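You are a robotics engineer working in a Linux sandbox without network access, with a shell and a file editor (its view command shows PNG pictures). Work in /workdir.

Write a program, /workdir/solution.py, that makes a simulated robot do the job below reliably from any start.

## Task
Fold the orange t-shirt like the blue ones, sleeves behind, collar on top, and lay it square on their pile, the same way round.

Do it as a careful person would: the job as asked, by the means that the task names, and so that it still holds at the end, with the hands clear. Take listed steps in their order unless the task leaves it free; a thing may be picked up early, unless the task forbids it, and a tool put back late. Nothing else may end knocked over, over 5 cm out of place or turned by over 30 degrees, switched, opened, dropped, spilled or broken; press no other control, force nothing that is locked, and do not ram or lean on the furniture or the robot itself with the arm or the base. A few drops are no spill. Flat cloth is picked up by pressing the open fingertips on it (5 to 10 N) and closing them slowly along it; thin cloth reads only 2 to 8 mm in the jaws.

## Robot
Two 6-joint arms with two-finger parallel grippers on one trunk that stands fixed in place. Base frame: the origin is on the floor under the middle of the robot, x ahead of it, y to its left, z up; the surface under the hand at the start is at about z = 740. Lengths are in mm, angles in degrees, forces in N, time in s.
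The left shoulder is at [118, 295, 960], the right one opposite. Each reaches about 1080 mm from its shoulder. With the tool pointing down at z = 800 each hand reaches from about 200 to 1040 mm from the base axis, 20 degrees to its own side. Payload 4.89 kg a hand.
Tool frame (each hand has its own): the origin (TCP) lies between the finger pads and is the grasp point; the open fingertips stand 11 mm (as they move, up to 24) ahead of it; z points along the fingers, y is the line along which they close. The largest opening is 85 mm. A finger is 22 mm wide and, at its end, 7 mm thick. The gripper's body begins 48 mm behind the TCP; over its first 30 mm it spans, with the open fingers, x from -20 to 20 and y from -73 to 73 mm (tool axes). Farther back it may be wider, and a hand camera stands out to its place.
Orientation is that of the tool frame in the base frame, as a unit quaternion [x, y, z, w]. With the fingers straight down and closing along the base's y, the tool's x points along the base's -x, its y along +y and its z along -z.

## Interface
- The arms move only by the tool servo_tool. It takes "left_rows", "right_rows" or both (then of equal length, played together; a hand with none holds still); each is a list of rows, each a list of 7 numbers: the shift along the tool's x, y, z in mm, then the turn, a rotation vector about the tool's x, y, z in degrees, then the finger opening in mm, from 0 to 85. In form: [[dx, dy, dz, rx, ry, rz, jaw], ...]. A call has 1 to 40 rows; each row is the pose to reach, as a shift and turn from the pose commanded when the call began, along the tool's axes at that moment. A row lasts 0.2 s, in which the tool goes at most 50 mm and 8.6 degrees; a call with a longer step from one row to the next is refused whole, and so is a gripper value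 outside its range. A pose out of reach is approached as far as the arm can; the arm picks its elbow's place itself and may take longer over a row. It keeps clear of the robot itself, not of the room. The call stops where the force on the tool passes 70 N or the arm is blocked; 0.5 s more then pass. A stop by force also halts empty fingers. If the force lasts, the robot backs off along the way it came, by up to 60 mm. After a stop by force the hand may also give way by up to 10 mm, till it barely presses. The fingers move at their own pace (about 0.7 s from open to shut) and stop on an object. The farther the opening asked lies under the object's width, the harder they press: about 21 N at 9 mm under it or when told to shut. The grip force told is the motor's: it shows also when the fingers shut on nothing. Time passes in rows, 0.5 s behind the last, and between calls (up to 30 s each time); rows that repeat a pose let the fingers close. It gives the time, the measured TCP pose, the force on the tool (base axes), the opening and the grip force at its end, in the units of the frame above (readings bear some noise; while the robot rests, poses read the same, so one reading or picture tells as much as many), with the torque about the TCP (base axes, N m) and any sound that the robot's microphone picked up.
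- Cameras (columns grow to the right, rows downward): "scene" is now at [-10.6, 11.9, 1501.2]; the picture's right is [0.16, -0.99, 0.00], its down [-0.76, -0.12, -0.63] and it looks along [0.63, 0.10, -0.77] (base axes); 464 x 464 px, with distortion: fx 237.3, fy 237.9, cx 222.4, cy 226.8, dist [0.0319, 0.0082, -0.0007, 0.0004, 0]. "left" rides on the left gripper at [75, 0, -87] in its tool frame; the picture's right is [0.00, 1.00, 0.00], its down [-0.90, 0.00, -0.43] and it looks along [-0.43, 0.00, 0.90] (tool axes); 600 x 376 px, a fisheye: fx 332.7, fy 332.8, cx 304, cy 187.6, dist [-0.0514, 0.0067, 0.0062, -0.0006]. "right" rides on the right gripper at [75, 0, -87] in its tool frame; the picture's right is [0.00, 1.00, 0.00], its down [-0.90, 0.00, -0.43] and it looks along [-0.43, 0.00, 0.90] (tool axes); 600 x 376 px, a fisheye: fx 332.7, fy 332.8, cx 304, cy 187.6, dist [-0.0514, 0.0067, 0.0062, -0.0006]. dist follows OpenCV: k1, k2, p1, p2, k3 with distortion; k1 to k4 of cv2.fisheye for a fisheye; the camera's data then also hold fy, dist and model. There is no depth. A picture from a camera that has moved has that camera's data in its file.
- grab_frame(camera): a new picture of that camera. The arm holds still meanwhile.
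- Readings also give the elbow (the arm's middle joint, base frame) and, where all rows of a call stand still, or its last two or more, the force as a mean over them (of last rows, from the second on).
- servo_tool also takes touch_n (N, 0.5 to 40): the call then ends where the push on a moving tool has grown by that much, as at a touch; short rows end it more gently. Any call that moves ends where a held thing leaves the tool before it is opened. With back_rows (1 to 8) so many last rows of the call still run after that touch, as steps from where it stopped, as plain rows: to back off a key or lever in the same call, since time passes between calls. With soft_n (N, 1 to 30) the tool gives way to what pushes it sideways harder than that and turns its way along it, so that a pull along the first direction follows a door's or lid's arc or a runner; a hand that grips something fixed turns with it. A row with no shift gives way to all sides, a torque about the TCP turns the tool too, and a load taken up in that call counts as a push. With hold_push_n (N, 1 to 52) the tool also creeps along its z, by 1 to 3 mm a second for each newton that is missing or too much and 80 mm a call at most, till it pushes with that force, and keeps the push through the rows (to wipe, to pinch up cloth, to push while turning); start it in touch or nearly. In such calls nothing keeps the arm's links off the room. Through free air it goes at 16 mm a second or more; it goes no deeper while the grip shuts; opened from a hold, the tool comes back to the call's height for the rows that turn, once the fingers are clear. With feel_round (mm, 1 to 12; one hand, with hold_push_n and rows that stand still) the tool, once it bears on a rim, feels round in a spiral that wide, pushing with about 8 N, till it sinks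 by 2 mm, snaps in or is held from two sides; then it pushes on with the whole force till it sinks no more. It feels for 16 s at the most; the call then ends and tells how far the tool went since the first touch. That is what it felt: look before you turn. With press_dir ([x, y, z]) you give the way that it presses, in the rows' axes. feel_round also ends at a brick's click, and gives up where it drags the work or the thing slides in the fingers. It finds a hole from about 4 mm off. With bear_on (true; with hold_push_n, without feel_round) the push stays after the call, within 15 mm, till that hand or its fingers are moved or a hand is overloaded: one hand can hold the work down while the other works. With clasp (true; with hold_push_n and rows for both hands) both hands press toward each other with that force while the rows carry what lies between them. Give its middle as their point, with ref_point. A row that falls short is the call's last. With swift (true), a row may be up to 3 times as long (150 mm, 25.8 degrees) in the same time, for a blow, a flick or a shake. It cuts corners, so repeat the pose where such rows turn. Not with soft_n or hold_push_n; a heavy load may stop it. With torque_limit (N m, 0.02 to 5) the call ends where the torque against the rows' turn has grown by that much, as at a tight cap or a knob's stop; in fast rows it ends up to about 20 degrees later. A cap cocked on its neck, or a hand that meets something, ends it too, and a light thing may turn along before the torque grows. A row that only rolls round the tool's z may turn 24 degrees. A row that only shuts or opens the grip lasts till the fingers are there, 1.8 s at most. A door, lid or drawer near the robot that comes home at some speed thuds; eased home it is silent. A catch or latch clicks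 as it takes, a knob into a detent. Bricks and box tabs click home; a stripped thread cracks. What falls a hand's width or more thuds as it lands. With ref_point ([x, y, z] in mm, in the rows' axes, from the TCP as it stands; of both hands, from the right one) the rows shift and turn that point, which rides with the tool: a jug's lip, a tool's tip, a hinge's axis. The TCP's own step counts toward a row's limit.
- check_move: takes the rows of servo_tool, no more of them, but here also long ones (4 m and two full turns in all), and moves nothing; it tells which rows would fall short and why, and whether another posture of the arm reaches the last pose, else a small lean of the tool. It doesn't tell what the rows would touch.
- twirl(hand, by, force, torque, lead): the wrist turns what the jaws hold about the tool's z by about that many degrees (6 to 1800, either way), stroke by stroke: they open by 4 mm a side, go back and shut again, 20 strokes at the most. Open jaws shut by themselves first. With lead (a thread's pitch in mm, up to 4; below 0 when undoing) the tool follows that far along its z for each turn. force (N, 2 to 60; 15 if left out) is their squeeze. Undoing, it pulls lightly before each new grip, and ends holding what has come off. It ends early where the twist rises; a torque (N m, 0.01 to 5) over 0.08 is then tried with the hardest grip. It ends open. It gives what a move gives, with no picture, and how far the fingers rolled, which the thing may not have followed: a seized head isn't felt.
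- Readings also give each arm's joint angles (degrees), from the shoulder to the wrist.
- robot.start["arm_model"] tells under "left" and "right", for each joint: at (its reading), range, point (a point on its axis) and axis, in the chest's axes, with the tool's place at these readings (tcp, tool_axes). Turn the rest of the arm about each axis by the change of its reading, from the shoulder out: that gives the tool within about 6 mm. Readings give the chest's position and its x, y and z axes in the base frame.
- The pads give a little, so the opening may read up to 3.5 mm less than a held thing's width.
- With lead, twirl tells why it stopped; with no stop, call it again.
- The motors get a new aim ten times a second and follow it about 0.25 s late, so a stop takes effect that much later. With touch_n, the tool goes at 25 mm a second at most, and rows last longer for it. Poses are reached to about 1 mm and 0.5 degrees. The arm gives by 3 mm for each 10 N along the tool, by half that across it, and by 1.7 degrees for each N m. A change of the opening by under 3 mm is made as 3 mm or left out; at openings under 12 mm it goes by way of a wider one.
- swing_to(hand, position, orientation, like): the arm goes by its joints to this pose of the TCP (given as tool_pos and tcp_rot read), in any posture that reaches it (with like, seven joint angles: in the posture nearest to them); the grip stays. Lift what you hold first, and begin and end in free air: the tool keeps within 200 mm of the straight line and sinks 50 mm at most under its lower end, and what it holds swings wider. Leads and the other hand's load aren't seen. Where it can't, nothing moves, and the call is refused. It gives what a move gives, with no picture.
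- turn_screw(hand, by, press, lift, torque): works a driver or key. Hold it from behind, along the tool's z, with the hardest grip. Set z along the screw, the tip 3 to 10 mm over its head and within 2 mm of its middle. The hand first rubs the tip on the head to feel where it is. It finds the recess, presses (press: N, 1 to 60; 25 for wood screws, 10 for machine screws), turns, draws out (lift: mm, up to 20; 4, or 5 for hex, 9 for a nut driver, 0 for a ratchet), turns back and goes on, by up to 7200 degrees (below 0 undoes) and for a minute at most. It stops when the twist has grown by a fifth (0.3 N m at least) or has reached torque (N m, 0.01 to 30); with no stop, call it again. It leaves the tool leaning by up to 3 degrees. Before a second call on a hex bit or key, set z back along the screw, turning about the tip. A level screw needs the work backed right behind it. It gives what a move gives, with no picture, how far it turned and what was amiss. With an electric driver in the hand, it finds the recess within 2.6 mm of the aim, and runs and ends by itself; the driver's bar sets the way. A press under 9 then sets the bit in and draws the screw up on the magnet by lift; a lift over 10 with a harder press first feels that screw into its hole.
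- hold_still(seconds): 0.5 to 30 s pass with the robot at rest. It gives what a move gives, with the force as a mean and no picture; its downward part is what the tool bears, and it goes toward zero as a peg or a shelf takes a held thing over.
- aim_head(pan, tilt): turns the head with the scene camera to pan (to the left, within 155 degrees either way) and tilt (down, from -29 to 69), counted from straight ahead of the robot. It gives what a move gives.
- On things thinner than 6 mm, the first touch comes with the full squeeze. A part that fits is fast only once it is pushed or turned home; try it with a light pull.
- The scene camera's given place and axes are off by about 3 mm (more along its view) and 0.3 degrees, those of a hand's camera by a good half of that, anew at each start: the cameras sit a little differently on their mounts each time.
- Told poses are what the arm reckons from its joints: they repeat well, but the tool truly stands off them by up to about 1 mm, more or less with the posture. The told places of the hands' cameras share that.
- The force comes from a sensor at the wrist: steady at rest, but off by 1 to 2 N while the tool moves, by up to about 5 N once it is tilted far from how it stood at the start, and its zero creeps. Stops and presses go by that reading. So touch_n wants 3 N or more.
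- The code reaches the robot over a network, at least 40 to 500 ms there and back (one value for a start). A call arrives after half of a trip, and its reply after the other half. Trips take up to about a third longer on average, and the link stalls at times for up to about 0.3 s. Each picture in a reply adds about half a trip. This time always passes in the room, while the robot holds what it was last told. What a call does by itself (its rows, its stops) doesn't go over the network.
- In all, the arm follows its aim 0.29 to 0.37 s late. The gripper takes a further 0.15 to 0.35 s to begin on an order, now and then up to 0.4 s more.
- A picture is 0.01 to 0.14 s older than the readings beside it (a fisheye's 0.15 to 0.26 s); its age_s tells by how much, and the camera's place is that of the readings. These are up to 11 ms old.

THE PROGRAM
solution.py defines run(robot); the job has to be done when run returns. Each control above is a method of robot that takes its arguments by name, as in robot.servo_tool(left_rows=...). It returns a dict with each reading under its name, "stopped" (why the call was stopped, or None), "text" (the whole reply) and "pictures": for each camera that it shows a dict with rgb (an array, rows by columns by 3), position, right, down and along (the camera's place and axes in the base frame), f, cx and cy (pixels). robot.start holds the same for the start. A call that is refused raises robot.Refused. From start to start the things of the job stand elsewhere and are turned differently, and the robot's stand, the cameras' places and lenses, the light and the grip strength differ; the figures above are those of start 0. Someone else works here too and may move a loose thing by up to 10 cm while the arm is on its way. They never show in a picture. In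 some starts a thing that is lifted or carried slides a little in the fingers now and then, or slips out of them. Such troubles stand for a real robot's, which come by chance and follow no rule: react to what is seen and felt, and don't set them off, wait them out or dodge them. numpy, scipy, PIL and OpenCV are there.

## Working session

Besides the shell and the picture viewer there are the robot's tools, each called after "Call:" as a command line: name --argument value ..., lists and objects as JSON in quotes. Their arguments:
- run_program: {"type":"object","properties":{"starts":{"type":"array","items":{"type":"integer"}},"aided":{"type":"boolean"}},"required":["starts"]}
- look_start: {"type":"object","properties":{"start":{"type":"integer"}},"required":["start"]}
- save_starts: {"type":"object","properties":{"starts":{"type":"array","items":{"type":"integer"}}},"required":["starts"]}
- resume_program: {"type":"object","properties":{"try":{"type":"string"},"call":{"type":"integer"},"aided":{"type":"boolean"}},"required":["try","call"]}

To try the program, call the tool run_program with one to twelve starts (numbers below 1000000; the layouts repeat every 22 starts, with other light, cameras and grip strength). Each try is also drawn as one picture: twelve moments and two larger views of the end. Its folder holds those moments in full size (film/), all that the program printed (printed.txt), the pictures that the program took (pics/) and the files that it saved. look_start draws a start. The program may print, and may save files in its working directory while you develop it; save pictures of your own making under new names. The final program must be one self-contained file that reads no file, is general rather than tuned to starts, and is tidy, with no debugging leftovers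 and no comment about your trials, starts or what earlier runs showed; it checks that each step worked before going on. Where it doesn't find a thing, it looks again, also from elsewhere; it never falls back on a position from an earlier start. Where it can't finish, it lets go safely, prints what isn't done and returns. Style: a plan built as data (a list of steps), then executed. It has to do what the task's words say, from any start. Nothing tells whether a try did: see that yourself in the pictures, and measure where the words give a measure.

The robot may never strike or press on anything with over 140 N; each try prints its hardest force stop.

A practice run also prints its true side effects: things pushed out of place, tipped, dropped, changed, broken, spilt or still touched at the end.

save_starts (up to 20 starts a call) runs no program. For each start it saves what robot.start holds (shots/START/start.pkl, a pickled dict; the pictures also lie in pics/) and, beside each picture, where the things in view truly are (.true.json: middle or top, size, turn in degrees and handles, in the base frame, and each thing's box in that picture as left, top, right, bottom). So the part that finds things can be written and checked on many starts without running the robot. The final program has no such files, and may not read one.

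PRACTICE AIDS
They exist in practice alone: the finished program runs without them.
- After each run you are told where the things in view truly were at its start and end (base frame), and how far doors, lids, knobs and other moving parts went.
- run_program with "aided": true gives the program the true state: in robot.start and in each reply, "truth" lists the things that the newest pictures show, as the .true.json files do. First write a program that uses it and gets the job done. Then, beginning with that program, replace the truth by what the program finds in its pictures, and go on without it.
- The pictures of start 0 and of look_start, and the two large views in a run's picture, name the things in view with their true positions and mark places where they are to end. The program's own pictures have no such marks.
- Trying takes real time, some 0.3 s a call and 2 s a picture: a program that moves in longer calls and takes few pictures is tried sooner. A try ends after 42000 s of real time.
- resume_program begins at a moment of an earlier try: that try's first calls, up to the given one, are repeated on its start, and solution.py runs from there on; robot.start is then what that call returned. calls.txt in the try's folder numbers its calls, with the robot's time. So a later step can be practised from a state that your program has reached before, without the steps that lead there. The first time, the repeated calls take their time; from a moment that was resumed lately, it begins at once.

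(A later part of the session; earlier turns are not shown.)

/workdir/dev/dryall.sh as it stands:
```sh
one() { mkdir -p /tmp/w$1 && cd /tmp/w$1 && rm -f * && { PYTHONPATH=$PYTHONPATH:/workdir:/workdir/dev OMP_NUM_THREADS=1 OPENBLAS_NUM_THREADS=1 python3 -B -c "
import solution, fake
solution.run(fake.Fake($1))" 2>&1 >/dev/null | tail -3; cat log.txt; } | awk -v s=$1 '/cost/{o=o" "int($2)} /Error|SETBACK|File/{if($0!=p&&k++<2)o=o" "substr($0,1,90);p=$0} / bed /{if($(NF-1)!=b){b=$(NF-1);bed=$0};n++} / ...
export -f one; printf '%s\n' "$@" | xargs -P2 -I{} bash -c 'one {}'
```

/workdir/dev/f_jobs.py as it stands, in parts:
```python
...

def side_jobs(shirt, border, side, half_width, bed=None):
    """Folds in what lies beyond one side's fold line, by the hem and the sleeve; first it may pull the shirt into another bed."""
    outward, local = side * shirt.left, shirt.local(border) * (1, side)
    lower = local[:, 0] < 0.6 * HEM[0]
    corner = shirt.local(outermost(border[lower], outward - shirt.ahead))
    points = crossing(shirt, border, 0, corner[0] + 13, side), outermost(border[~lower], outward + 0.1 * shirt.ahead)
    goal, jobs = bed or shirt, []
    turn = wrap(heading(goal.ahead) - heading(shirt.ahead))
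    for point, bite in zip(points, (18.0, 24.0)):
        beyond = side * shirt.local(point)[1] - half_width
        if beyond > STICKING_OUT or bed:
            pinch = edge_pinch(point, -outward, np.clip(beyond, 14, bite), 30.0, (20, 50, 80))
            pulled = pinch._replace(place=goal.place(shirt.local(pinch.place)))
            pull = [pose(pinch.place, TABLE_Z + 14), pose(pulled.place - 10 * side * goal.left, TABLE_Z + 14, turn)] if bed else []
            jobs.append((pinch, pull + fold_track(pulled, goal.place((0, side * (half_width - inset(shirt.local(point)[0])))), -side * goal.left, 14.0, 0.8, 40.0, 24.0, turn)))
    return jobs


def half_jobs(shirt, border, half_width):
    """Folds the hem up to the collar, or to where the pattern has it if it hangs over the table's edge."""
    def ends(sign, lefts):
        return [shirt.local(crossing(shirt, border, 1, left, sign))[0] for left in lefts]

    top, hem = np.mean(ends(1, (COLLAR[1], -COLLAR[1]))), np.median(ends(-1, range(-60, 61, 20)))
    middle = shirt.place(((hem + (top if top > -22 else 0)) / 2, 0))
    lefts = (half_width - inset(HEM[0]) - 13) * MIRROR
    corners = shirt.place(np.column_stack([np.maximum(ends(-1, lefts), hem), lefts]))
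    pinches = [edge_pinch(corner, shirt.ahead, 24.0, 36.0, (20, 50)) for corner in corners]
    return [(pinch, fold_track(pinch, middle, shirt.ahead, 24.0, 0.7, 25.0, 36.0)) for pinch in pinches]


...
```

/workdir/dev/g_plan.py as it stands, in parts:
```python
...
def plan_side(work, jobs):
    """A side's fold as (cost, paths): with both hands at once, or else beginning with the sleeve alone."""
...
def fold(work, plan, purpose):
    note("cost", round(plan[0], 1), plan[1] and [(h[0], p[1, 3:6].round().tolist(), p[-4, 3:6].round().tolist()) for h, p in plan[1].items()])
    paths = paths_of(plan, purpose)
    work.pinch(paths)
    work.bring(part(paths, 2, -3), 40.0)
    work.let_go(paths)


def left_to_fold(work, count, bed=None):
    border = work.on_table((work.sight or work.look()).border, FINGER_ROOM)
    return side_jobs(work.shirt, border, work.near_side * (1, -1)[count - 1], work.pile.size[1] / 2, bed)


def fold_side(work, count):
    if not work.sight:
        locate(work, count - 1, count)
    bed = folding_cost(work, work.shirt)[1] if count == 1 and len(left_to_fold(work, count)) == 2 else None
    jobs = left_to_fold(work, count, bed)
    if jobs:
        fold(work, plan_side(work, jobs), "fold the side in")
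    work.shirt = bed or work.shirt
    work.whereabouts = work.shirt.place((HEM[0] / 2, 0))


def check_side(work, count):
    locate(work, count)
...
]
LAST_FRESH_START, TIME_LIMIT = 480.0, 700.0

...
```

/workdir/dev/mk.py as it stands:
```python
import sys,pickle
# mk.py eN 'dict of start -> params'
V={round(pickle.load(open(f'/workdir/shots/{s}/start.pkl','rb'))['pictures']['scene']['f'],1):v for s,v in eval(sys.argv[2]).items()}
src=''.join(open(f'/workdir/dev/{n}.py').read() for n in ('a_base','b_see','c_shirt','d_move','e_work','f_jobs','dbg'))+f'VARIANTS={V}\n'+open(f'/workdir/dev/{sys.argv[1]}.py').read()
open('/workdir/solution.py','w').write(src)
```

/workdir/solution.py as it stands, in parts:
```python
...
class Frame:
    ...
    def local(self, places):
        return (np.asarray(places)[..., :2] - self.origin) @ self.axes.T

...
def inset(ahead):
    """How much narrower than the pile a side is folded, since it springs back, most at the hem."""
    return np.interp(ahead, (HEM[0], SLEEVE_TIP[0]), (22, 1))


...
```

View /workdir/pics/a.png

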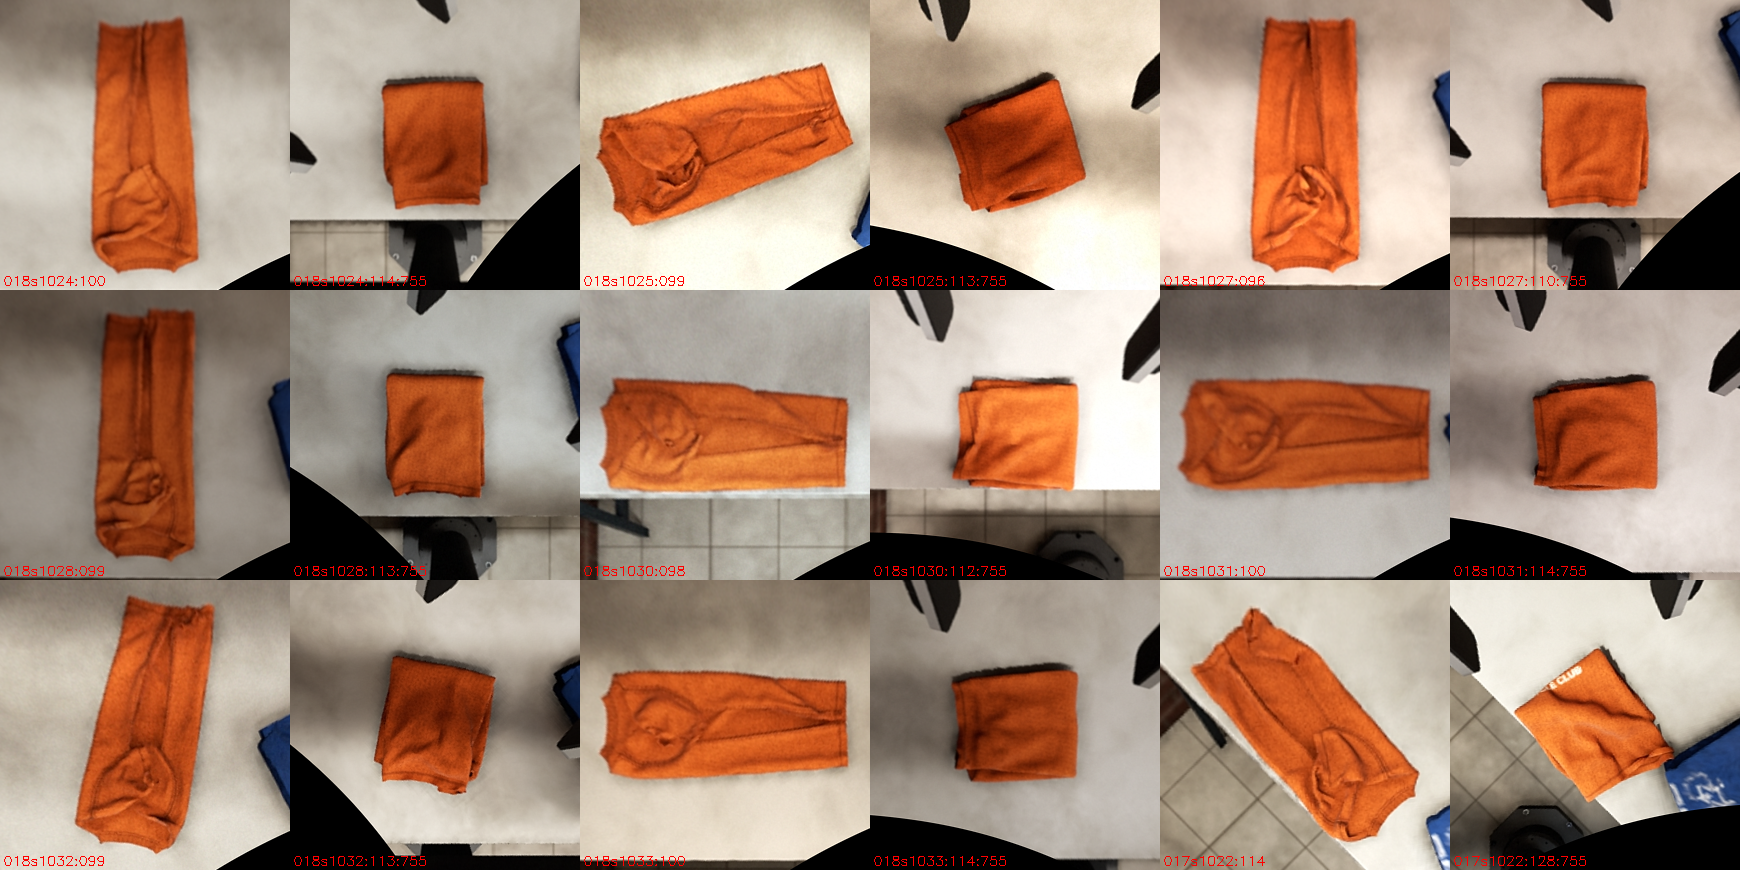

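```bash
cd /workdir && cat dev/dbg.py; ls shots | sort -n | tr '\n' ' '; cat dev/zoom.py; cat dev/ends.py
```

```text
import time as _time, pickle as _pickle
_T0 = _time.time(); _N = [0]; _CALLS = [0]; TRUTH = {}
class Spy:
    """Development wrapper: logs calls and keeps the pictures."""
    def __init__(s, robot):
        s._r = robot; s.start = dict(robot.start); s.Refused = robot.Refused
        s.start.setdefault("arm_model", {"left": {"point": [[60, 420, 0]]}, "right": {"point": [[60, -420, 0]]}})
        s._truth(robot.start, False)
    def _truth(s, r, show=True):
        for t in (r.get("truth") or [])[::-1]:
            TRUTH["shirt" if "orange" in t["name"] else "pile"] = t
            if show and "orange" in t["name"]:
                print("     truth", np.array(t.get("own_corners", [])).astype(int).tolist(), t.get("neck"), t.get("lies_open"), t.get("top_z"), file=open("log.txt", "a"))
    def __getattr__(s, name):
        f = getattr(s._r, name)
        def g(**kw):
            r = f(**kw); _CALLS[0] += 1
            if name == "grab_frame":
                _pickle.dump((r["pictures"][kw["camera"]], r.get("truth")), open(f"f{_CALLS[0]:03d}.pkl", "wb"))
                print(f"#{_CALLS[0]} pic {kw['camera']}", file=open("log.txt", "a")); s._truth(r)
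            elif "left_tool_pos" in r and name != "hold_still":
                n = max([len(v) for k, v in kw.items() if k.endswith("_rows") and k != "back_rows"] + [0])
                print(f"#{_CALLS[0]} {_time.time()-_T0:.0f}s t={r['t']:.1f} n={n}", *[f"{h[0]}{np.round(r[h+'_tool_pos']).astype(int).tolist()} F{r[h+'_wrist_force']} w{r[h+'_width']}".replace(", ", ",") for h in HANDS if h + "_rows" in kw], (r["stopped"] or "")[:110], *[x[:140] for x in r["text"].split("\n") if "reach" in x or "sound" in x], file=open("log.txt", "a"))
            return r
        return g
def note(*a):
    print("  ", *a, file=open("log.txt", "a"))
def snap(view, name, pts=(), lines=(), mask=None):
    im = np.clip(view.rgb, 0, 255).astype(np.uint8).copy()
    m = view.orange if mask is None else mask
    for l in lines: cv2.polylines(im, [np.round(to_cell(np.array(l))).astype(np.int32)], False, (0, 200, 0), 1)
    for p in pts: cv2.circle(im, tuple(int(round(c)) for c in to_cell(p)), 3, (0, 0, 255), -1)
    if m.any():
        ys, xs = np.nonzero(m); c = ((xs.min() + xs.max()) / 2, (ys.min() + ys.max()) / 2)
        im = cv2.getRectSubPix(im, (420, 420), (round(c[0]) + 0.5, round(c[1]) + 0.5))
    cv2.putText(im, f"{_CALLS[0]} {name}", (4, 14), 0, 0.5, (0, 0, 160), 1)
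    _N[0] += 1
    cv2.imwrite(f"s{_N[0]:03d}_{name}.png", im[:, :, ::-1])

def why_not(W, jobs):
    for h, (pinch, track) in jobs.items():
        c, p = W.plan_pinches({h: (pinch, track)})
        starts = [(0.0, W.at[h])] if pinch is None else list(W.ways_to_pinch(h, pinch))
        rooms = [W.room_for(h, W.leaning(h, np.vstack([q, path])))[0] for _, q in starts for _, path in W.ways_along(h, q, track, None)]
        note(h, "best room", max(rooms, key=min).round(), "track", np.array(track)[:, :4].round().tolist(), "at", W.at[h].round())
_plan = Mover.plan_pinches
def _planned(W, jobs):
    r = _plan(W, jobs)
    if r[1] is None and WHY and not BUSY: BUSY.append(1); why_not(W, jobs); BUSY.pop()
    return r
Mover.plan_pinches = _planned
import os as _os
WHY = bool(_os.environ.get("WHY"))
_go = Mover.go
def _gone(W, paths, *a, **k):
    if W.margin(paths) < 0:
        rows = W.rows_through(paths, 40.0); n = len(next(iter(rows.values())))
        l, r = (W.room_for(h, np.vstack([W.at[h], rows.get(h, [W.at[h]] * n)])) for h in HANDS)
        note("NOROOM", l[0].round(), r[0].round(), least_gaps(l[1:], r[1:]).round())
    return _go(W, paths, *a, **k)
Mover.go = _gone
np.set_printoptions(linewidth=300, suppress=True)
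_choose = Mover.choose
def _chosen(W, options):
    r = _choose(W, options)
    if r[1] is None and len(options) == 2 and WHY:
        K = {}
        for h in HANDS:
            P = W.leaning(h, np.array([p for _, p in options[h]])); room, c, rad = W.room_for(h, P.reshape(-1, 7))
            ok = room.reshape(len(P), -1).min(1) > 2; K[h] = (P[ok], c.reshape(len(P), -1, len(rad), 3)[ok], rad)
            note(h, ok.sum(), "of", len(P), sorted({tuple(p[1, 3:6].round().astype(int).tolist()) for p in P[ok]})[:30])
        g = [(least_gaps((a, K["left"][2]), (b, K["right"][2])), p, q) for p, a in zip(*K["left"][:2]) for q, b in zip(*K["right"][:2])]
        if g: g = max(g, key=lambda x: x[0].min()); note("gaps", g[0].round(), g[1][1].round(), g[2][1].round())
    return r
Mover.choose = _chosen
BUSY = []
DEFAULT = dict(sidejaw=24, halfjaw=36, hlean=25)
def dev_start(robot):
    global V
    V = dict(DEFAULT, **VARIANTS.get(round(robot.start["pictures"]["scene"]["f"], 1), {})); note(V); return Spy(robot)
def dev_spoil(index):
    if V.get("spoil") == index: V.pop("spoil"); raise Spoilt("on purpose")
_travel = Mover.travel
def _travelled(W, goals):
    try: return _travel(W, goals)
    except Setback:
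        P = {h: [g] for h, g in goals.items()}; rows = W.rows_through(P, 60.0); n = len(next(iter(rows.values())))
        l, r = (W.room_for(h, np.vstack([W.at[h], rows.get(h, [W.at[h]] * n)])) for h in HANDS)
        note("NOWAY", [W.at[h].round() for h in HANDS], {h: g.round() for h, g in goals.items()}, l[0].round(), r[0].round(), least_gaps(l[1:], r[1:]).round()); raise
Mover.travel = _travelled
0 1 2 3 4 5 6 7 8 9 10 11 12 13 14 15 16 17 18 19 20 21 22 23 24 25 26 27 28 29 30 31 32 33 34 35 36 37 38 39 import sys,pickle,glob
# zoom.py cols size span z file[:x,y] ...  -> top views from raw pictures; 'raw' z shows the picture itself
exec(''.join(open(f'/workdir/dev/{n}.py').read() for n in ('a_base','b_see','c_shirt')))
cols,size,span=int(sys.argv[1]),int(sys.argv[2]),float(sys.argv[3]); ims=[]
for a in sys.argv[4:]:
    run,n,z=a.split(':'); p,t=pickle.load(open(f'/workdir/runs/{run.replace("s","_start")}/f{int(n):03d}.pkl','rb'))
    if z=='raw':
        im=p['rgb']; h,w=im.shape[:2]; im=cv2.resize(im,(size,size*h//w)); im=np.vstack([im,np.zeros((size-len(im),size,3),'u1')])
    else:
        v=View(p,float(z)); m=garment(v,v.orange); q=MAP_PLACES[m if m is not None else v.orange]; c=(q.min(0)+q.max(0))/2
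        g=c+np.stack(np.meshgrid(*[np.linspace(span/2,-span/2,size)]*2,indexing='ij'),-1)
        im=cv2.remap(p['rgb'],project(p,np.dstack([g,np.full((size,size),float(z))])),None,cv2.INTER_CUBIC)
        px=lambda q:((c-np.array(q)[...,:2])/span*size+size/2)[...,::-1].round().astype('i4')
        for x in t or []:
            if 'neck' in x:
                for k in x['own_corners']+[x['neck']]: cv2.circle(im,tuple(map(int,px(k))),2,(0,255,0),-1)
            elif x['centre'][2]>760: cv2.polylines(im,[px(Frame(x['centre'][:2],direction(x['yaw']),x['size'][:2]).corners())],True,(0,255,0),1)
    im=im[:,:,::-1].copy(); cv2.putText(im,a,(3,size-5),0,.45,(0,0,255)); ims.append(im)
while len(ims)%cols: ims.append(ims[0]*0)
cv2.imwrite('/workdir/pics/a.png',np.vstack([np.hstack(ims[i:i+cols]) for i in range(0,len(ims),cols)]))
# ends.py RUN which starts... : zoomed end views (which = first|last|all)
import sys,re,subprocess
run,which=sys.argv[1:3]; out=[]
for s in sys.argv[3:]:
    ns=[]; n=None
    for l in open(f'/workdir/runs/{run}_start{s}/log.txt'):
        m=re.match(r'#(\d+) pic',l)
        if m: n=m.group(1)
        if ('END' in l or 'unfolded' in l) and n not in ns: ns.append(n)
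    out+=[f'{run}s{s}:{n}:795' for n in {'first':ns[:1],'last':ns[-1:],'all':ns}[which]]
subprocess.run(['python3','/workdir/dev/zoom.py','4','330','340']+out)
```

Call:
save_starts --starts '[1088,1110,1132,1154,1176,1198,1220,1242,1264,1286,1308,1330]'

```text
shots/1088: start.pkl, pics/000_scene.true.json, pics/000_right.true.json, pics/000_left.true.json
shots/1110: start.pkl, pics/000_scene.true.json, pics/000_right.true.json, pics/000_left.true.json
shots/1132: start.pkl, pics/000_scene.true.json, pics/000_right.true.json, pics/000_left.true.json
shots/1154: start.pkl, pics/000_scene.true.json, pics/000_right.true.json, pics/000_left.true.json
shots/1176: start.pkl, pics/000_scene.true.json, pics/000_right.true.json, pics/000_left.true.json
shots/1198: start.pkl, pics/000_scene.true.json, pics/000_right.true.json, pics/000_left.true.json
shots/1220: start.pkl, pics/000_scene.true.json, pics/000_right.true.json, pics/000_left.true.json
shots/1242: start.pkl, pics/000_scene.true.json, pics/000_right.true.json, pics/000_left.true.json
shots/1264: start.pkl, pics/000_scene.true.json, pics/000_right.true.json, pics/000_left.true.json
shots/1286: start.pkl, pics/000_scene.true.json, pics/000_right.true.json, pics/000_left.true.json
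shots/1308: start.pkl, pics/000_scene.true.json, pics/000_right.true.json, pics/000_left.true.json
shots/1330: start.pkl, pics/000_scene.true.json, pics/000_right.true.json, pics/000_left.true.json
```

```bash
cd /workdir && cp solution.py /workdir/old18/solution_final.py && python3 - <<'E'
g=open('dev/g_plan.py').read(); f=open('dev/f_jobs.py').read()
i=f.index('def side_jobs'); j=f.index('def half_jobs')
sj=f[i:j].replace('corner[0] + 13','corner[0] + UP[0]').replace('inset(shirt.local(point)[0])','inset(shirt.local(point)[0] - UP[0] + 13)')
a='''    if jobs:
        fold(work, plan_side(work, jobs), "fold the side in")
'''
assert a in g
g=g.replace(a,'''    if jobs:
        plan = work.plan(jobs)
        if plan[1] is None and len(jobs) == 2:
            UP[0] = V.get("up", 13); jobs = left_to_fold(work, count, bed); UP[0] = 13
            plan = work.plan(jobs[:1])
        fold(work, plan, "fold the side in")
''').replace('480.0, 700.0','200.0, 460.0')
open('dev/x_plan.py','w').write('UP=[13]\n'+sj+g)
E
python3 dev/mk.py x_plan "{s:dict(up=(13,60,110)[i%3]) for i,s in enumerate(range(1088,1331,22))}" && grep -n "^VARIANTS" solution.py && time bash dev/dryall.sh 1110 1088
```

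```text
1205:VARIANTS={174.7: {'up': 13}, 239.7: {'up': 60}, 219.9: {'up': 110}, 228.0: {'up': 13}, 241.0: {'up': 60}, 187.9: {'up': 110}, 225.2: {'up': 13}, 176.7: {'up': 60}, 203.0: {'up': 110}, 223.2: {'up': 13}, 236.3: {'up': 60}, 172.7: {'up': 110}}
== 1088:   bed [ 667. -482.] -125 74.0 351.2 False n=25 | 14 18 49 21 | #122 73s t=127.7
== 1110:   bed [ 667. -482.] -125 74.0 351.2 False n=25 | 14 16 49 21 | #122 73s t=127.1
real	1m14.212s
user	2m21.085s
sys	0m4.938s
```

Call:
run_program --starts '[1088,1110,1132,1154,1176,1198,1220,1242,1264,1286,1308,1330]' --aided true

```text
start 1088: the program ran to its end; ended at 267 s after 106 calls; force stops 0; side effects: none; picture: runs/020_start1088/film.png
truly, at the start (base frame, mm): orange t-shirt middle [741.0, -317.0, 770.0], its own corners (two of the hem, then the upper outer ends) [[711.0, -243.0, 742.0], [711.0, -326.0, 745.0], [665.0, -359.0, 741.0], [779.0, -219.0, 741.0]], the middle of its top edge [781.0, -411.0, 749.0], 17% lying open; folded blue t-shirt middle [533.0, -528.0, 771.0], turned -151.0 degrees; folded blue t-shirt middle [539.0, -535.0, 750.0], turned -154.0 degrees
truly, at the end (base frame, mm): orange t-shirt middle [803.0, -290.0, 744.0], its own corners (two of the hem, then the upper outer ends) [[832.0, -6.0, 743.0], [1089.0, -204.0, 754.0], [879.0, -502.0, 741.0], [555.0, -221.0, 751.0]], the middle of its top edge [670.0, -459.0, 742.0], 91% lying open
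Setback (open the shirt out): the collar does not lie open yet.
Setback (lay the shirt flat, face down): the shirt does not lie flat.
Setback (lay the shirt flat, face down): the shoulders do not lie open.
Setback (lay the shirt flat, face down): the shirt does not lie flat.
Setback (lay the shirt flat, face down): the shoulders do not lie open.
Not done: lay the shirt flat, face down; fold one side and its sleeve in; fold the other side and its sleeve in; fold the shirt in half; have the pile within reach of both hands; lay the shirt square on the pile, collar on top; leave the pile where it stood

start 1110: the program ran to its end; ended at 325 s after 139 calls; force stops 0; side effects: none; picture: runs/020_start1110/film.png
truly, at the start (base frame, mm): orange t-shirt middle [741.0, -317.0, 770.0], its own corners (two of the hem, then the upper outer ends) [[711.0, -243.0, 742.0], [711.0, -326.0, 745.0], [665.0, -359.0, 741.0], [779.0, -219.0, 741.0]], the middle of its top edge [781.0, -411.0, 749.0], 17% lying open; folded blue t-shirt middle [533.0, -528.0, 771.0], turned -151.0 degrees; folded blue t-shirt middle [539.0, -535.0, 750.0], turned -154.0 degrees
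truly, at the end (base frame, mm): orange t-shirt middle [531.0, -507.0, 794.0], its own corners (two of the hem, then the upper outer ends) [[635.0, -596.0, 789.0], [563.0, -649.0, 792.0], [505.0, -477.0, 786.0], [554.0, -527.0, 790.0]], the middle of its top edge [610.0, -599.0, 795.0], 28% lying open; folded blue t-shirt middle [532.0, -523.0, 771.0], turned -145.0 degrees; folded blue t-shirt middle [534.0, -528.0, 750.0], turned -147.0 degrees
Setback (fold the other side and its sleeve in): something still sticks out at the side.

start 1132: the program ran to its end; ended at 398 s after 175 calls; force stops 0; side effects: none; picture: runs/020_start1132/film.png
truly, at the start (base frame, mm): orange t-shirt middle [741.0, -317.0, 770.0], its own corners (two of the hem, then the upper outer ends) [[711.0, -243.0, 742.0], [711.0, -326.0, 745.0], [665.0, -359.0, 741.0], [779.0, -219.0, 741.0]], the middle of its top edge [781.0, -411.0, 749.0], 17% lying open; folded blue t-shirt middle [533.0, -528.0, 771.0], turned -151.0 degrees; folded blue t-shirt middle [539.0, -535.0, 750.0], turned -154.0 degrees
truly, at the end (base frame, mm): orange t-shirt middle [548.0, -511.0, 794.0], its own corners (two of the hem, then the upper outer ends) [[625.0, -603.0, 791.0], [575.0, -629.0, 791.0], [503.0, -498.0, 801.0], [550.0, -529.0, 800.0]], the middle of its top edge [638.0, -601.0, 791.0], 28% lying open; folded blue t-shirt middle [539.0, -525.0, 771.0], turned -144.0 degrees; folded blue t-shirt middle [540.0, -529.0, 750.0], turned -146.0 degrees
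Setback (lay the shirt flat, face down): the shirt does not lie flat.
Setback (lay the shirt flat, face down): the shoulders do not lie open.
Setback (fold the other side and its sleeve in): something still sticks out at the side.
Setback (lay the shirt square on the pile, collar on top): the shirt does not lie square on the pile.
Not done: lay the shirt square on the pile, collar on top; leave the pile where it stood

start 1154: the program ran to its end; ended at 323 s after 155 calls; force stops 0; side effects: none; picture: runs/020_start1154/film.png
truly, at the start (base frame, mm): orange t-shirt middle [741.0, -318.0, 770.0], its own corners (two of the hem, then the upper outer ends) [[711.0, -243.0, 742.0], [711.0, -326.0, 745.0], [665.0, -359.0, 741.0], [779.0, -220.0, 741.0]], the middle of its top edge [781.0, -411.0, 749.0], 17% lying open; folded blue t-shirt middle [532.0, -528.0, 771.0], turned -151.0 degrees; folded blue t-shirt middle [539.0, -535.0, 750.0], turned -154.0 degrees
truly, at the end (base frame, mm): orange t-shirt middle [541.0, -514.0, 793.0], its own corners (two of the hem, then the upper outer ends) [[669.0, -582.0, 786.0], [542.0, -670.0, 788.0], [560.0, -494.0, 787.0], [546.0, -540.0, 797.0]], the middle of its top edge [599.0, -615.0, 787.0], 30% lying open; folded blue t-shirt middle [535.0, -521.0, 771.0], turned -143.0 degrees; folded blue t-shirt middle [537.0, -525.0, 750.0], turned -145.0 degrees
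Setback (open the shirt out): the collar does not lie open yet.
Setback (fold the other side and its sleeve in): something still sticks out at the side.
Setback (lay the shirt square on the pile, collar on top): the shirt has not kept its shape.
Not done: lay the shirt square on the pile, collar on top; leave the pile where it stood

start 1176: the program ran to its end; ended at 314 s after 138 calls; force stops 0; side effects: none; picture: runs/020_start1176/film.png
truly, at the start (base frame, mm): orange t-shirt middle [741.0, -318.0, 770.0], its own corners (two of the hem, then the upper outer ends) [[711.0, -243.0, 742.0], [711.0, -326.0, 745.0], [665.0, -359.0, 741.0], [779.0, -220.0, 741.0]], the middle of its top edge [781.0, -411.0, 749.0], 17% lying open; folded blue t-shirt middle [532.0, -528.0, 771.0], turned -151.0 degrees; folded blue t-shirt middle [539.0, -535.0, 750.0], turned -154.0 degrees
truly, at the end (base frame, mm): orange t-shirt middle [529.0, -509.0, 794.0], its own corners (two of the hem, then the upper outer ends) [[680.0, -571.0, 785.0], [543.0, -645.0, 798.0], [501.0, -488.0, 787.0], [550.0, -542.0, 792.0]], the middle of its top edge [594.0, -608.0, 790.0], 29% lying open; folded blue t-shirt middle [533.0, -521.0, 771.0], turned -146.0 degrees; folded blue t-shirt middle [535.0, -526.0, 750.0], turned -148.0 degrees
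Setback (fold the other side and its sleeve in): something still sticks out at the side.
Setback (lay the shirt square on the pile, collar on top): the shirt does not lie square on the pile.
Not done: lay the shirt square on the pile, collar on top; leave the pile where it stood

start 1198: the program ran to its end; ended at 327 s after 156 calls; force stops 0; side effects: none; picture: runs/020_start1198/film.png
truly, at the start (base frame, mm): orange t-shirt middle [741.0, -317.0, 770.0], its own corners (two of the hem, then the upper outer ends) [[711.0, -243.0, 742.0], [711.0, -326.0, 745.0], [665.0, -359.0, 741.0], [779.0, -219.0, 741.0]], the middle of its top edge [781.0, -411.0, 749.0], 17% lying open; folded blue t-shirt middle [533.0, -528.0, 771.0], turned -151.0 degrees; folded blue t-shirt middle [539.0, -535.0, 750.0], turned -154.0 degrees
truly, at the end (base frame, mm): orange t-shirt middle [525.0, -493.0, 797.0], its own corners (two of the hem, then the upper outer ends) [[620.0, -582.0, 790.0], [556.0, -594.0, 805.0], [482.0, -448.0, 789.0], [529.0, -521.0, 799.0]], the middle of its top edge [592.0, -581.0, 807.0], 26% lying open; folded blue t-shirt middle [530.0, -520.0, 771.0], turned -148.0 degrees; folded blue t-shirt middle [534.0, -529.0, 750.0], turned -151.0 degrees
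Setback (open the shirt out): the collar does not lie open yet.
Setback (fold the other side and its sleeve in): something still sticks out at the side.
Setback (lay the shirt square on the pile, collar on top): the shirt does not lie square on the pile.
Not done: lay the shirt square on the pile, collar on top; leave the pile where it stood

start 1220: the program ran to its end; ended at 324 s after 139 calls; force stops 0; side effects: none; picture: runs/020_start1220/film.png
truly, at the start (base frame, mm): orange t-shirt middle [741.0, -317.0, 770.0], its own corners (two of the hem, then the upper outer ends) [[711.0, -243.0, 742.0], [711.0, -326.0, 745.0], [665.0, -359.0, 741.0], [779.0, -219.0, 741.0]], the middle of its top edge [781.0, -411.0, 749.0], 17% lying open; folded blue t-shirt middle [533.0, -528.0, 771.0], turned -151.0 degrees; folded blue t-shirt middle [539.0, -535.0, 750.0], turned -154.0 degrees
truly, at the end (base frame, mm): orange t-shirt middle [522.0, -503.0, 795.0], its own corners (two of the hem, then the upper outer ends) [[653.0, -569.0, 808.0], [563.0, -638.0, 791.0], [502.0, -489.0, 790.0], [586.0, -483.0, 813.0]], the middle of its top edge [571.0, -611.0, 801.0], 29% lying open; folded blue t-shirt middle [529.0, -517.0, 771.0], turned -148.0 degrees; folded blue t-shirt middle [532.0, -527.0, 750.0], turned -151.0 degrees
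Setback (fold the other side and its sleeve in): something still sticks out at the side.

start 1242: the program ran to its end; ended at 362 s after 140 calls; force stops 0; side effects: none; picture: runs/020_start1242/film.png
truly, at the start (base frame, mm): orange t-shirt middle [741.0, -318.0, 770.0], its own corners (two of the hem, then the upper outer ends) [[711.0, -243.0, 742.0], [711.0, -326.0, 745.0], [665.0, -359.0, 741.0], [779.0, -220.0, 741.0]], the middle of its top edge [781.0, -411.0, 749.0], 17% lying open; folded blue t-shirt middle [532.0, -528.0, 771.0], turned -151.0 degrees; folded blue t-shirt middle [539.0, -535.0, 750.0], turned -154.0 degrees
truly, at the end (base frame, mm): orange t-shirt middle [528.0, -506.0, 795.0], its own corners (two of the hem, then the upper outer ends) [[628.0, -601.0, 792.0], [544.0, -658.0, 787.0], [500.0, -484.0, 787.0], [524.0, -513.0, 786.0]], the middle of its top edge [606.0, -599.0, 798.0], 29% lying open; folded blue t-shirt middle [533.0, -520.0, 771.0], turned -147.0 degrees; folded blue t-shirt middle [535.0, -528.0, 750.0], turned -149.0 degrees
Setback (fold the other side and its sleeve in): something still sticks out at the side.
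Setback (lay the shirt square on the pile, collar on top): the shirt has not kept its shape.
Not done: lay the shirt square on the pile, collar on top; leave the pile where it stood

start 1264: the program ran to its end; ended at 393 s after 174 calls; force stops 0; side effects: none; picture: runs/020_start1264/film.png
truly, at the start (base frame, mm): orange t-shirt middle [741.0, -318.0, 770.0], its own corners (two of the hem, then the upper outer ends) [[711.0, -243.0, 742.0], [711.0, -326.0, 745.0], [665.0, -359.0, 741.0], [779.0, -220.0, 741.0]], the middle of its top edge [781.0, -411.0, 749.0], 17% lying open; folded blue t-shirt middle [532.0, -528.0, 771.0], turned -151.0 degrees; folded blue t-shirt middle [539.0, -535.0, 750.0], turned -154.0 degrees
truly, at the end (base frame, mm): orange t-shirt middle [536.0, -515.0, 796.0], its own corners (two of the hem, then the upper outer ends) [[639.0, -556.0, 799.0], [499.0, -625.0, 789.0], [505.0, -505.0, 790.0], [531.0, -547.0, 795.0]], the middle of its top edge [605.0, -628.0, 778.0], 30% lying open; folded blue t-shirt middle [534.0, -522.0, 771.0], turned -148.0 degrees; folded blue t-shirt middle [538.0, -530.0, 750.0], turned -151.0 degrees
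Setback (lay the shirt flat, face down): the shirt does not lie flat.
Setback (lay the shirt flat, face down): the shoulders do not lie open.
Setback (fold the other side and its sleeve in): something still sticks out at the side.
Setback (lay the shirt square on the pile, collar on top): the shirt has not kept its shape.
Not done: lay the shirt square on the pile, collar on top; leave the pile where it stood

start 1286: the program ran to its end; ended at 325 s after 139 calls; force stops 0; side effects: none; picture: runs/020_start1286/film.png
truly, at the start (base frame, mm): orange t-shirt middle [741.0, -317.0, 770.0], its own corners (two of the hem, then the upper outer ends) [[711.0, -243.0, 742.0], [711.0, -326.0, 745.0], [665.0, -359.0, 741.0], [779.0, -219.0, 741.0]], the middle of its top edge [781.0, -411.0, 749.0], 17% lying open; folded blue t-shirt middle [533.0, -528.0, 771.0], turned -151.0 degrees; folded blue t-shirt middle [539.0, -535.0, 750.0], turned -154.0 degrees
truly, at the end (base frame, mm): orange t-shirt middle [529.0, -513.0, 794.0], its own corners (two of the hem, then the upper outer ends) [[631.0, -601.0, 792.0], [559.0, -658.0, 794.0], [526.0, -478.0, 787.0], [538.0, -549.0, 791.0]], the middle of its top edge [601.0, -603.0, 801.0], 28% lying open; folded blue t-shirt middle [534.0, -520.0, 771.0], turned -144.0 degrees; folded blue t-shirt middle [535.0, -522.0, 750.0], turned -146.0 degrees
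Setback (fold the other side and its sleeve in): something still sticks out at the side.

start 1308: the program ran to its end; ended at 311 s after 139 calls; force stops 0; side effects: none; picture: runs/020_start1308/film.png
truly, at the start (base frame, mm): orange t-shirt middle [741.0, -318.0, 770.0], its own corners (two of the hem, then the upper outer ends) [[711.0, -243.0, 742.0], [711.0, -326.0, 745.0], [665.0, -359.0, 741.0], [779.0, -220.0, 741.0]], the middle of its top edge [781.0, -411.0, 749.0], 17% lying open; folded blue t-shirt middle [532.0, -528.0, 771.0], turned -151.0 degrees; folded blue t-shirt middle [539.0, -535.0, 750.0], turned -154.0 degrees
truly, at the end (base frame, mm): orange t-shirt middle [535.0, -485.0, 796.0], its own corners (two of the hem, then the upper outer ends) [[608.0, -559.0, 791.0], [553.0, -605.0, 799.0], [511.0, -450.0, 786.0], [556.0, -497.0, 797.0]], the middle of its top edge [594.0, -582.0, 785.0], 26% lying open; folded blue t-shirt middle [541.0, -501.0, 771.0], turned -143.0 degrees; folded blue t-shirt middle [541.0, -513.0, 750.0], turned -146.0 degrees
Setback (fold the other side and its sleeve in): something still sticks out at the side.
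Setback (lay the shirt square on the pile, collar on top): the shirt has not kept its shape.
Not done: lay the shirt square on the pile, collar on top; leave the pile where it stood

start 1330: the program ran to its end; ended at 301 s after 140 calls; force stops 0; side effects: none; picture: runs/020_start1330/film.png
truly, at the start (base frame, mm): orange t-shirt middle [741.0, -317.0, 770.0], its own corners (two of the hem, then the upper outer ends) [[711.0, -243.0, 742.0], [711.0, -326.0, 745.0], [665.0, -359.0, 741.0], [779.0, -219.0, 741.0]], the middle of its top edge [781.0, -411.0, 749.0], 17% lying open; folded blue t-shirt middle [533.0, -528.0, 771.0], turned -151.0 degrees; folded blue t-shirt middle [539.0, -535.0, 750.0], turned -154.0 degrees
truly, at the end (base frame, mm): orange t-shirt middle [529.0, -513.0, 795.0], its own corners (two of the hem, then the upper outer ends) [[615.0, -595.0, 790.0], [526.0, -662.0, 786.0], [503.0, -495.0, 793.0], [526.0, -549.0, 787.0]], the middle of its top edge [592.0, -616.0, 789.0], 28% lying open; folded blue t-shirt middle [536.0, -521.0, 771.0], turned -147.0 degrees; folded blue t-shirt middle [536.0, -527.0, 750.0], turned -149.0 degrees
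Setback (fold the other side and its sleeve in): something still sticks out at the side.
```

```bash
cd /workdir && cp old18/solution_final.py solution.py; cat > dev/stages.py <<'E'
# stages.py RUN starts...: last flat, each side, packet, first END as a row per start
import sys,re,subprocess
run=sys.argv[1]; out=[]
for s in sys.argv[2:]:
    row=[]; n=None
    for l in open(f'/workdir/runs/{run}_start{s}/log.txt'):
        m=re.match(r'#(\d+) pic',l)
        if m: n=m.group(1)
        w=l.split()[0]
        if w=='flat': row=[f'{run}s{s}:{n}:745']
        if w=='side': row.append(f'{run}s{s}:{n}:745')
        if w=='packet': row=(row+row[-1:]*4)[:4]+[f'{run}s{s}:{n}:755']
        if w=='END': row.append(f'{run}s{s}:{n}:795'); break
    out+=(row+row[-1:]*6)[:6]
subprocess.run(['python3','/workdir/dev/zoom.py','6','300','580']+out)
E
python3 dev/stages.py 020 1154 1220 1286 1110 1176 1242; for s in 1154 1220 1286 1110 1176 1242 1308 1132 1198 1264 1330; do echo $s; grep -h "END\|drawn\|back\|packet\|follow" runs/020_start$s/log.txt; done
```

```text
1154
   packet [243. 218.] -3.6
   drawn [-50.  92.] [-55.  88.] 4.3 [232. 209.]
   follow [0. 4.] -0.9
   follow [0. 0.] -0.0
   END size [ 3. 22.] ends [[6.0, 20.0], [2.0, -3.0]] turn -0.3 out 7 fill 0.95 print 2 -1
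   back [5. 6.]
1220
   packet [246. 212.] -1.9
   drawn [-49.  91.] [-50.  84.] 1.9 [235. 209.]
   follow [3. 7.] -2.5
   follow [-5.  3.] -0.7
   END size [-2. 19.] ends [[-3.0, 7.0], [-1.0, -12.0]] turn 1.9 out 9 fill 0.92 print 8 -2
   back [-4.  7.]
   follow [-5.  3.] -0.5
   END size [ 2. 18.] ends [[-2.0, 7.0], [-1.0, -11.0]] turn 1.9 out 11 fill 0.89 print 10 -2
1286
   packet [253. 207.] -3.7
   drawn [-49.  91.] [-56.  94.] 1.6 [233. 209.]
   follow [2. 4.] -1.8
   follow [0. 0.] 0.0
   END size [ 4. 12.] ends [[2.0, 14.0], [0.0, 1.0]] turn 2.0 out 9 fill 0.91 print 9 -1
   back [3. 5.]
   follow [0. 0.] -0.0
   END size [ 2. 12.] ends [[1.0, 14.0], [1.0, 1.0]] turn 2.0 out 9 fill 0.91 print 9 -1
1110
   packet [243. 207.] -4.4
   drawn [-51.  93.] [-54.  90.] 2.5 [233. 209.]
   follow [3. 5.] -1.6
   follow [0. 0.] 0.0
   END size [-4.  8.] ends [[-2.0, 16.0], [2.0, 8.0]] turn 1.3 out 11 fill 0.93 print 2 4
   back [1. 3.]
   follow [-0.  0.] -0.2
   END size [-3.  8.] ends [[-2.0, 16.0], [2.0, 8.0]] turn 1.3 out 9 fill 0.93 print 4 4
1176
   packet [246. 208.] -3.2
   drawn [-50.  91.] [-49.  86.] 1.5 [232. 209.]
   follow [2. 4.] -2.1
   follow [-4.  2.] -0.6
   END size [-1. 23.] ends [[-7.0, 21.0], [-4.0, -3.0]] turn 2.2 out 11 fill 0.91 print 1 -7
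   back [3. 3.]
1242
   packet [251. 217.] -3.3
   drawn [-50.  94.] [-50.  88.] 1.8 [234. 208.]
   follow [1. 3.] -3.0
   follow [0. 0.] 0.0
   END size [-1. 23.] ends [[-2.0, 19.0], [-0.0, -3.0]] turn 0.6 out 6 fill 0.92 print 13 -3
   back [1. 6.]
1308
   packet [230. 209.] -2.5
   drawn [-49.  93.] [-48.  86.] 2.6 [235. 208.]
   follow [2. 5.] -2.1
   follow [-9. 10.] 3.8
   END size [-15.  12.] ends [[-2.0, 4.0], [9.0, -9.0]] turn -4.3 out 15 fill 0.91 print -15 -14
   back [ 8. 26.]
1132
   packet [233. 225.] -4.7
   drawn [-53.  96.] [-51.  89.] 2.5 [233. 209.]
   follow [-1.  6.] -1.7
   follow [-12.  14.] -1.2
   END size [ 5. 15.] ends [[4.0, 24.0], [4.0, 6.0]] turn 3.1 out 8 fill 0.9 print -1 12
   back [9. 0.]
1198
   packet [217. 219.] -3.7
   drawn [-50.  93.] [-51.  87.] 2.3 [233. 208.]
   follow [5. 5.] -1.4
   follow [-5.  6.] -3.2
   END size [-4.  9.] ends [[-23.0, 22.0], [-3.0, -1.0]] turn 8.0 out 13 fill 0.86 print 1 7
   back [-0.  6.]
1264
   packet [233. 213.] -0.9
   drawn [-50.  96.] [-47.  89.] 1.4 [232. 209.]
   follow [1. 6.] -1.4
   follow [-6.  5.] -0.4
   END size [ 8. 20.] ends [[15.0, 13.0], [3.0, -7.0]] turn -2.2 out 17 fill 0.92 print -9 0
   back [2. 3.]
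1330
   packet [236. 224.] -3.0
   drawn [-51.  94.] [-46.  86.] 1.7 [235. 209.]
   follow [2. 6.] -0.9
   follow [-3.  1.] 0.6
   END size [-11.  19.] ends [[-7.0, 10.0], [4.0, -9.0]] turn -1.3 out 10 fill 0.92 print -8 3
   back [3. 3.]
   follow [-2.  1.] -0.4
   END size [-11.  19.] ends [[-7.0, 10.0], [4.0, -9.0]] turn -1.3 out 12 fill 0.91 print -8 4
```

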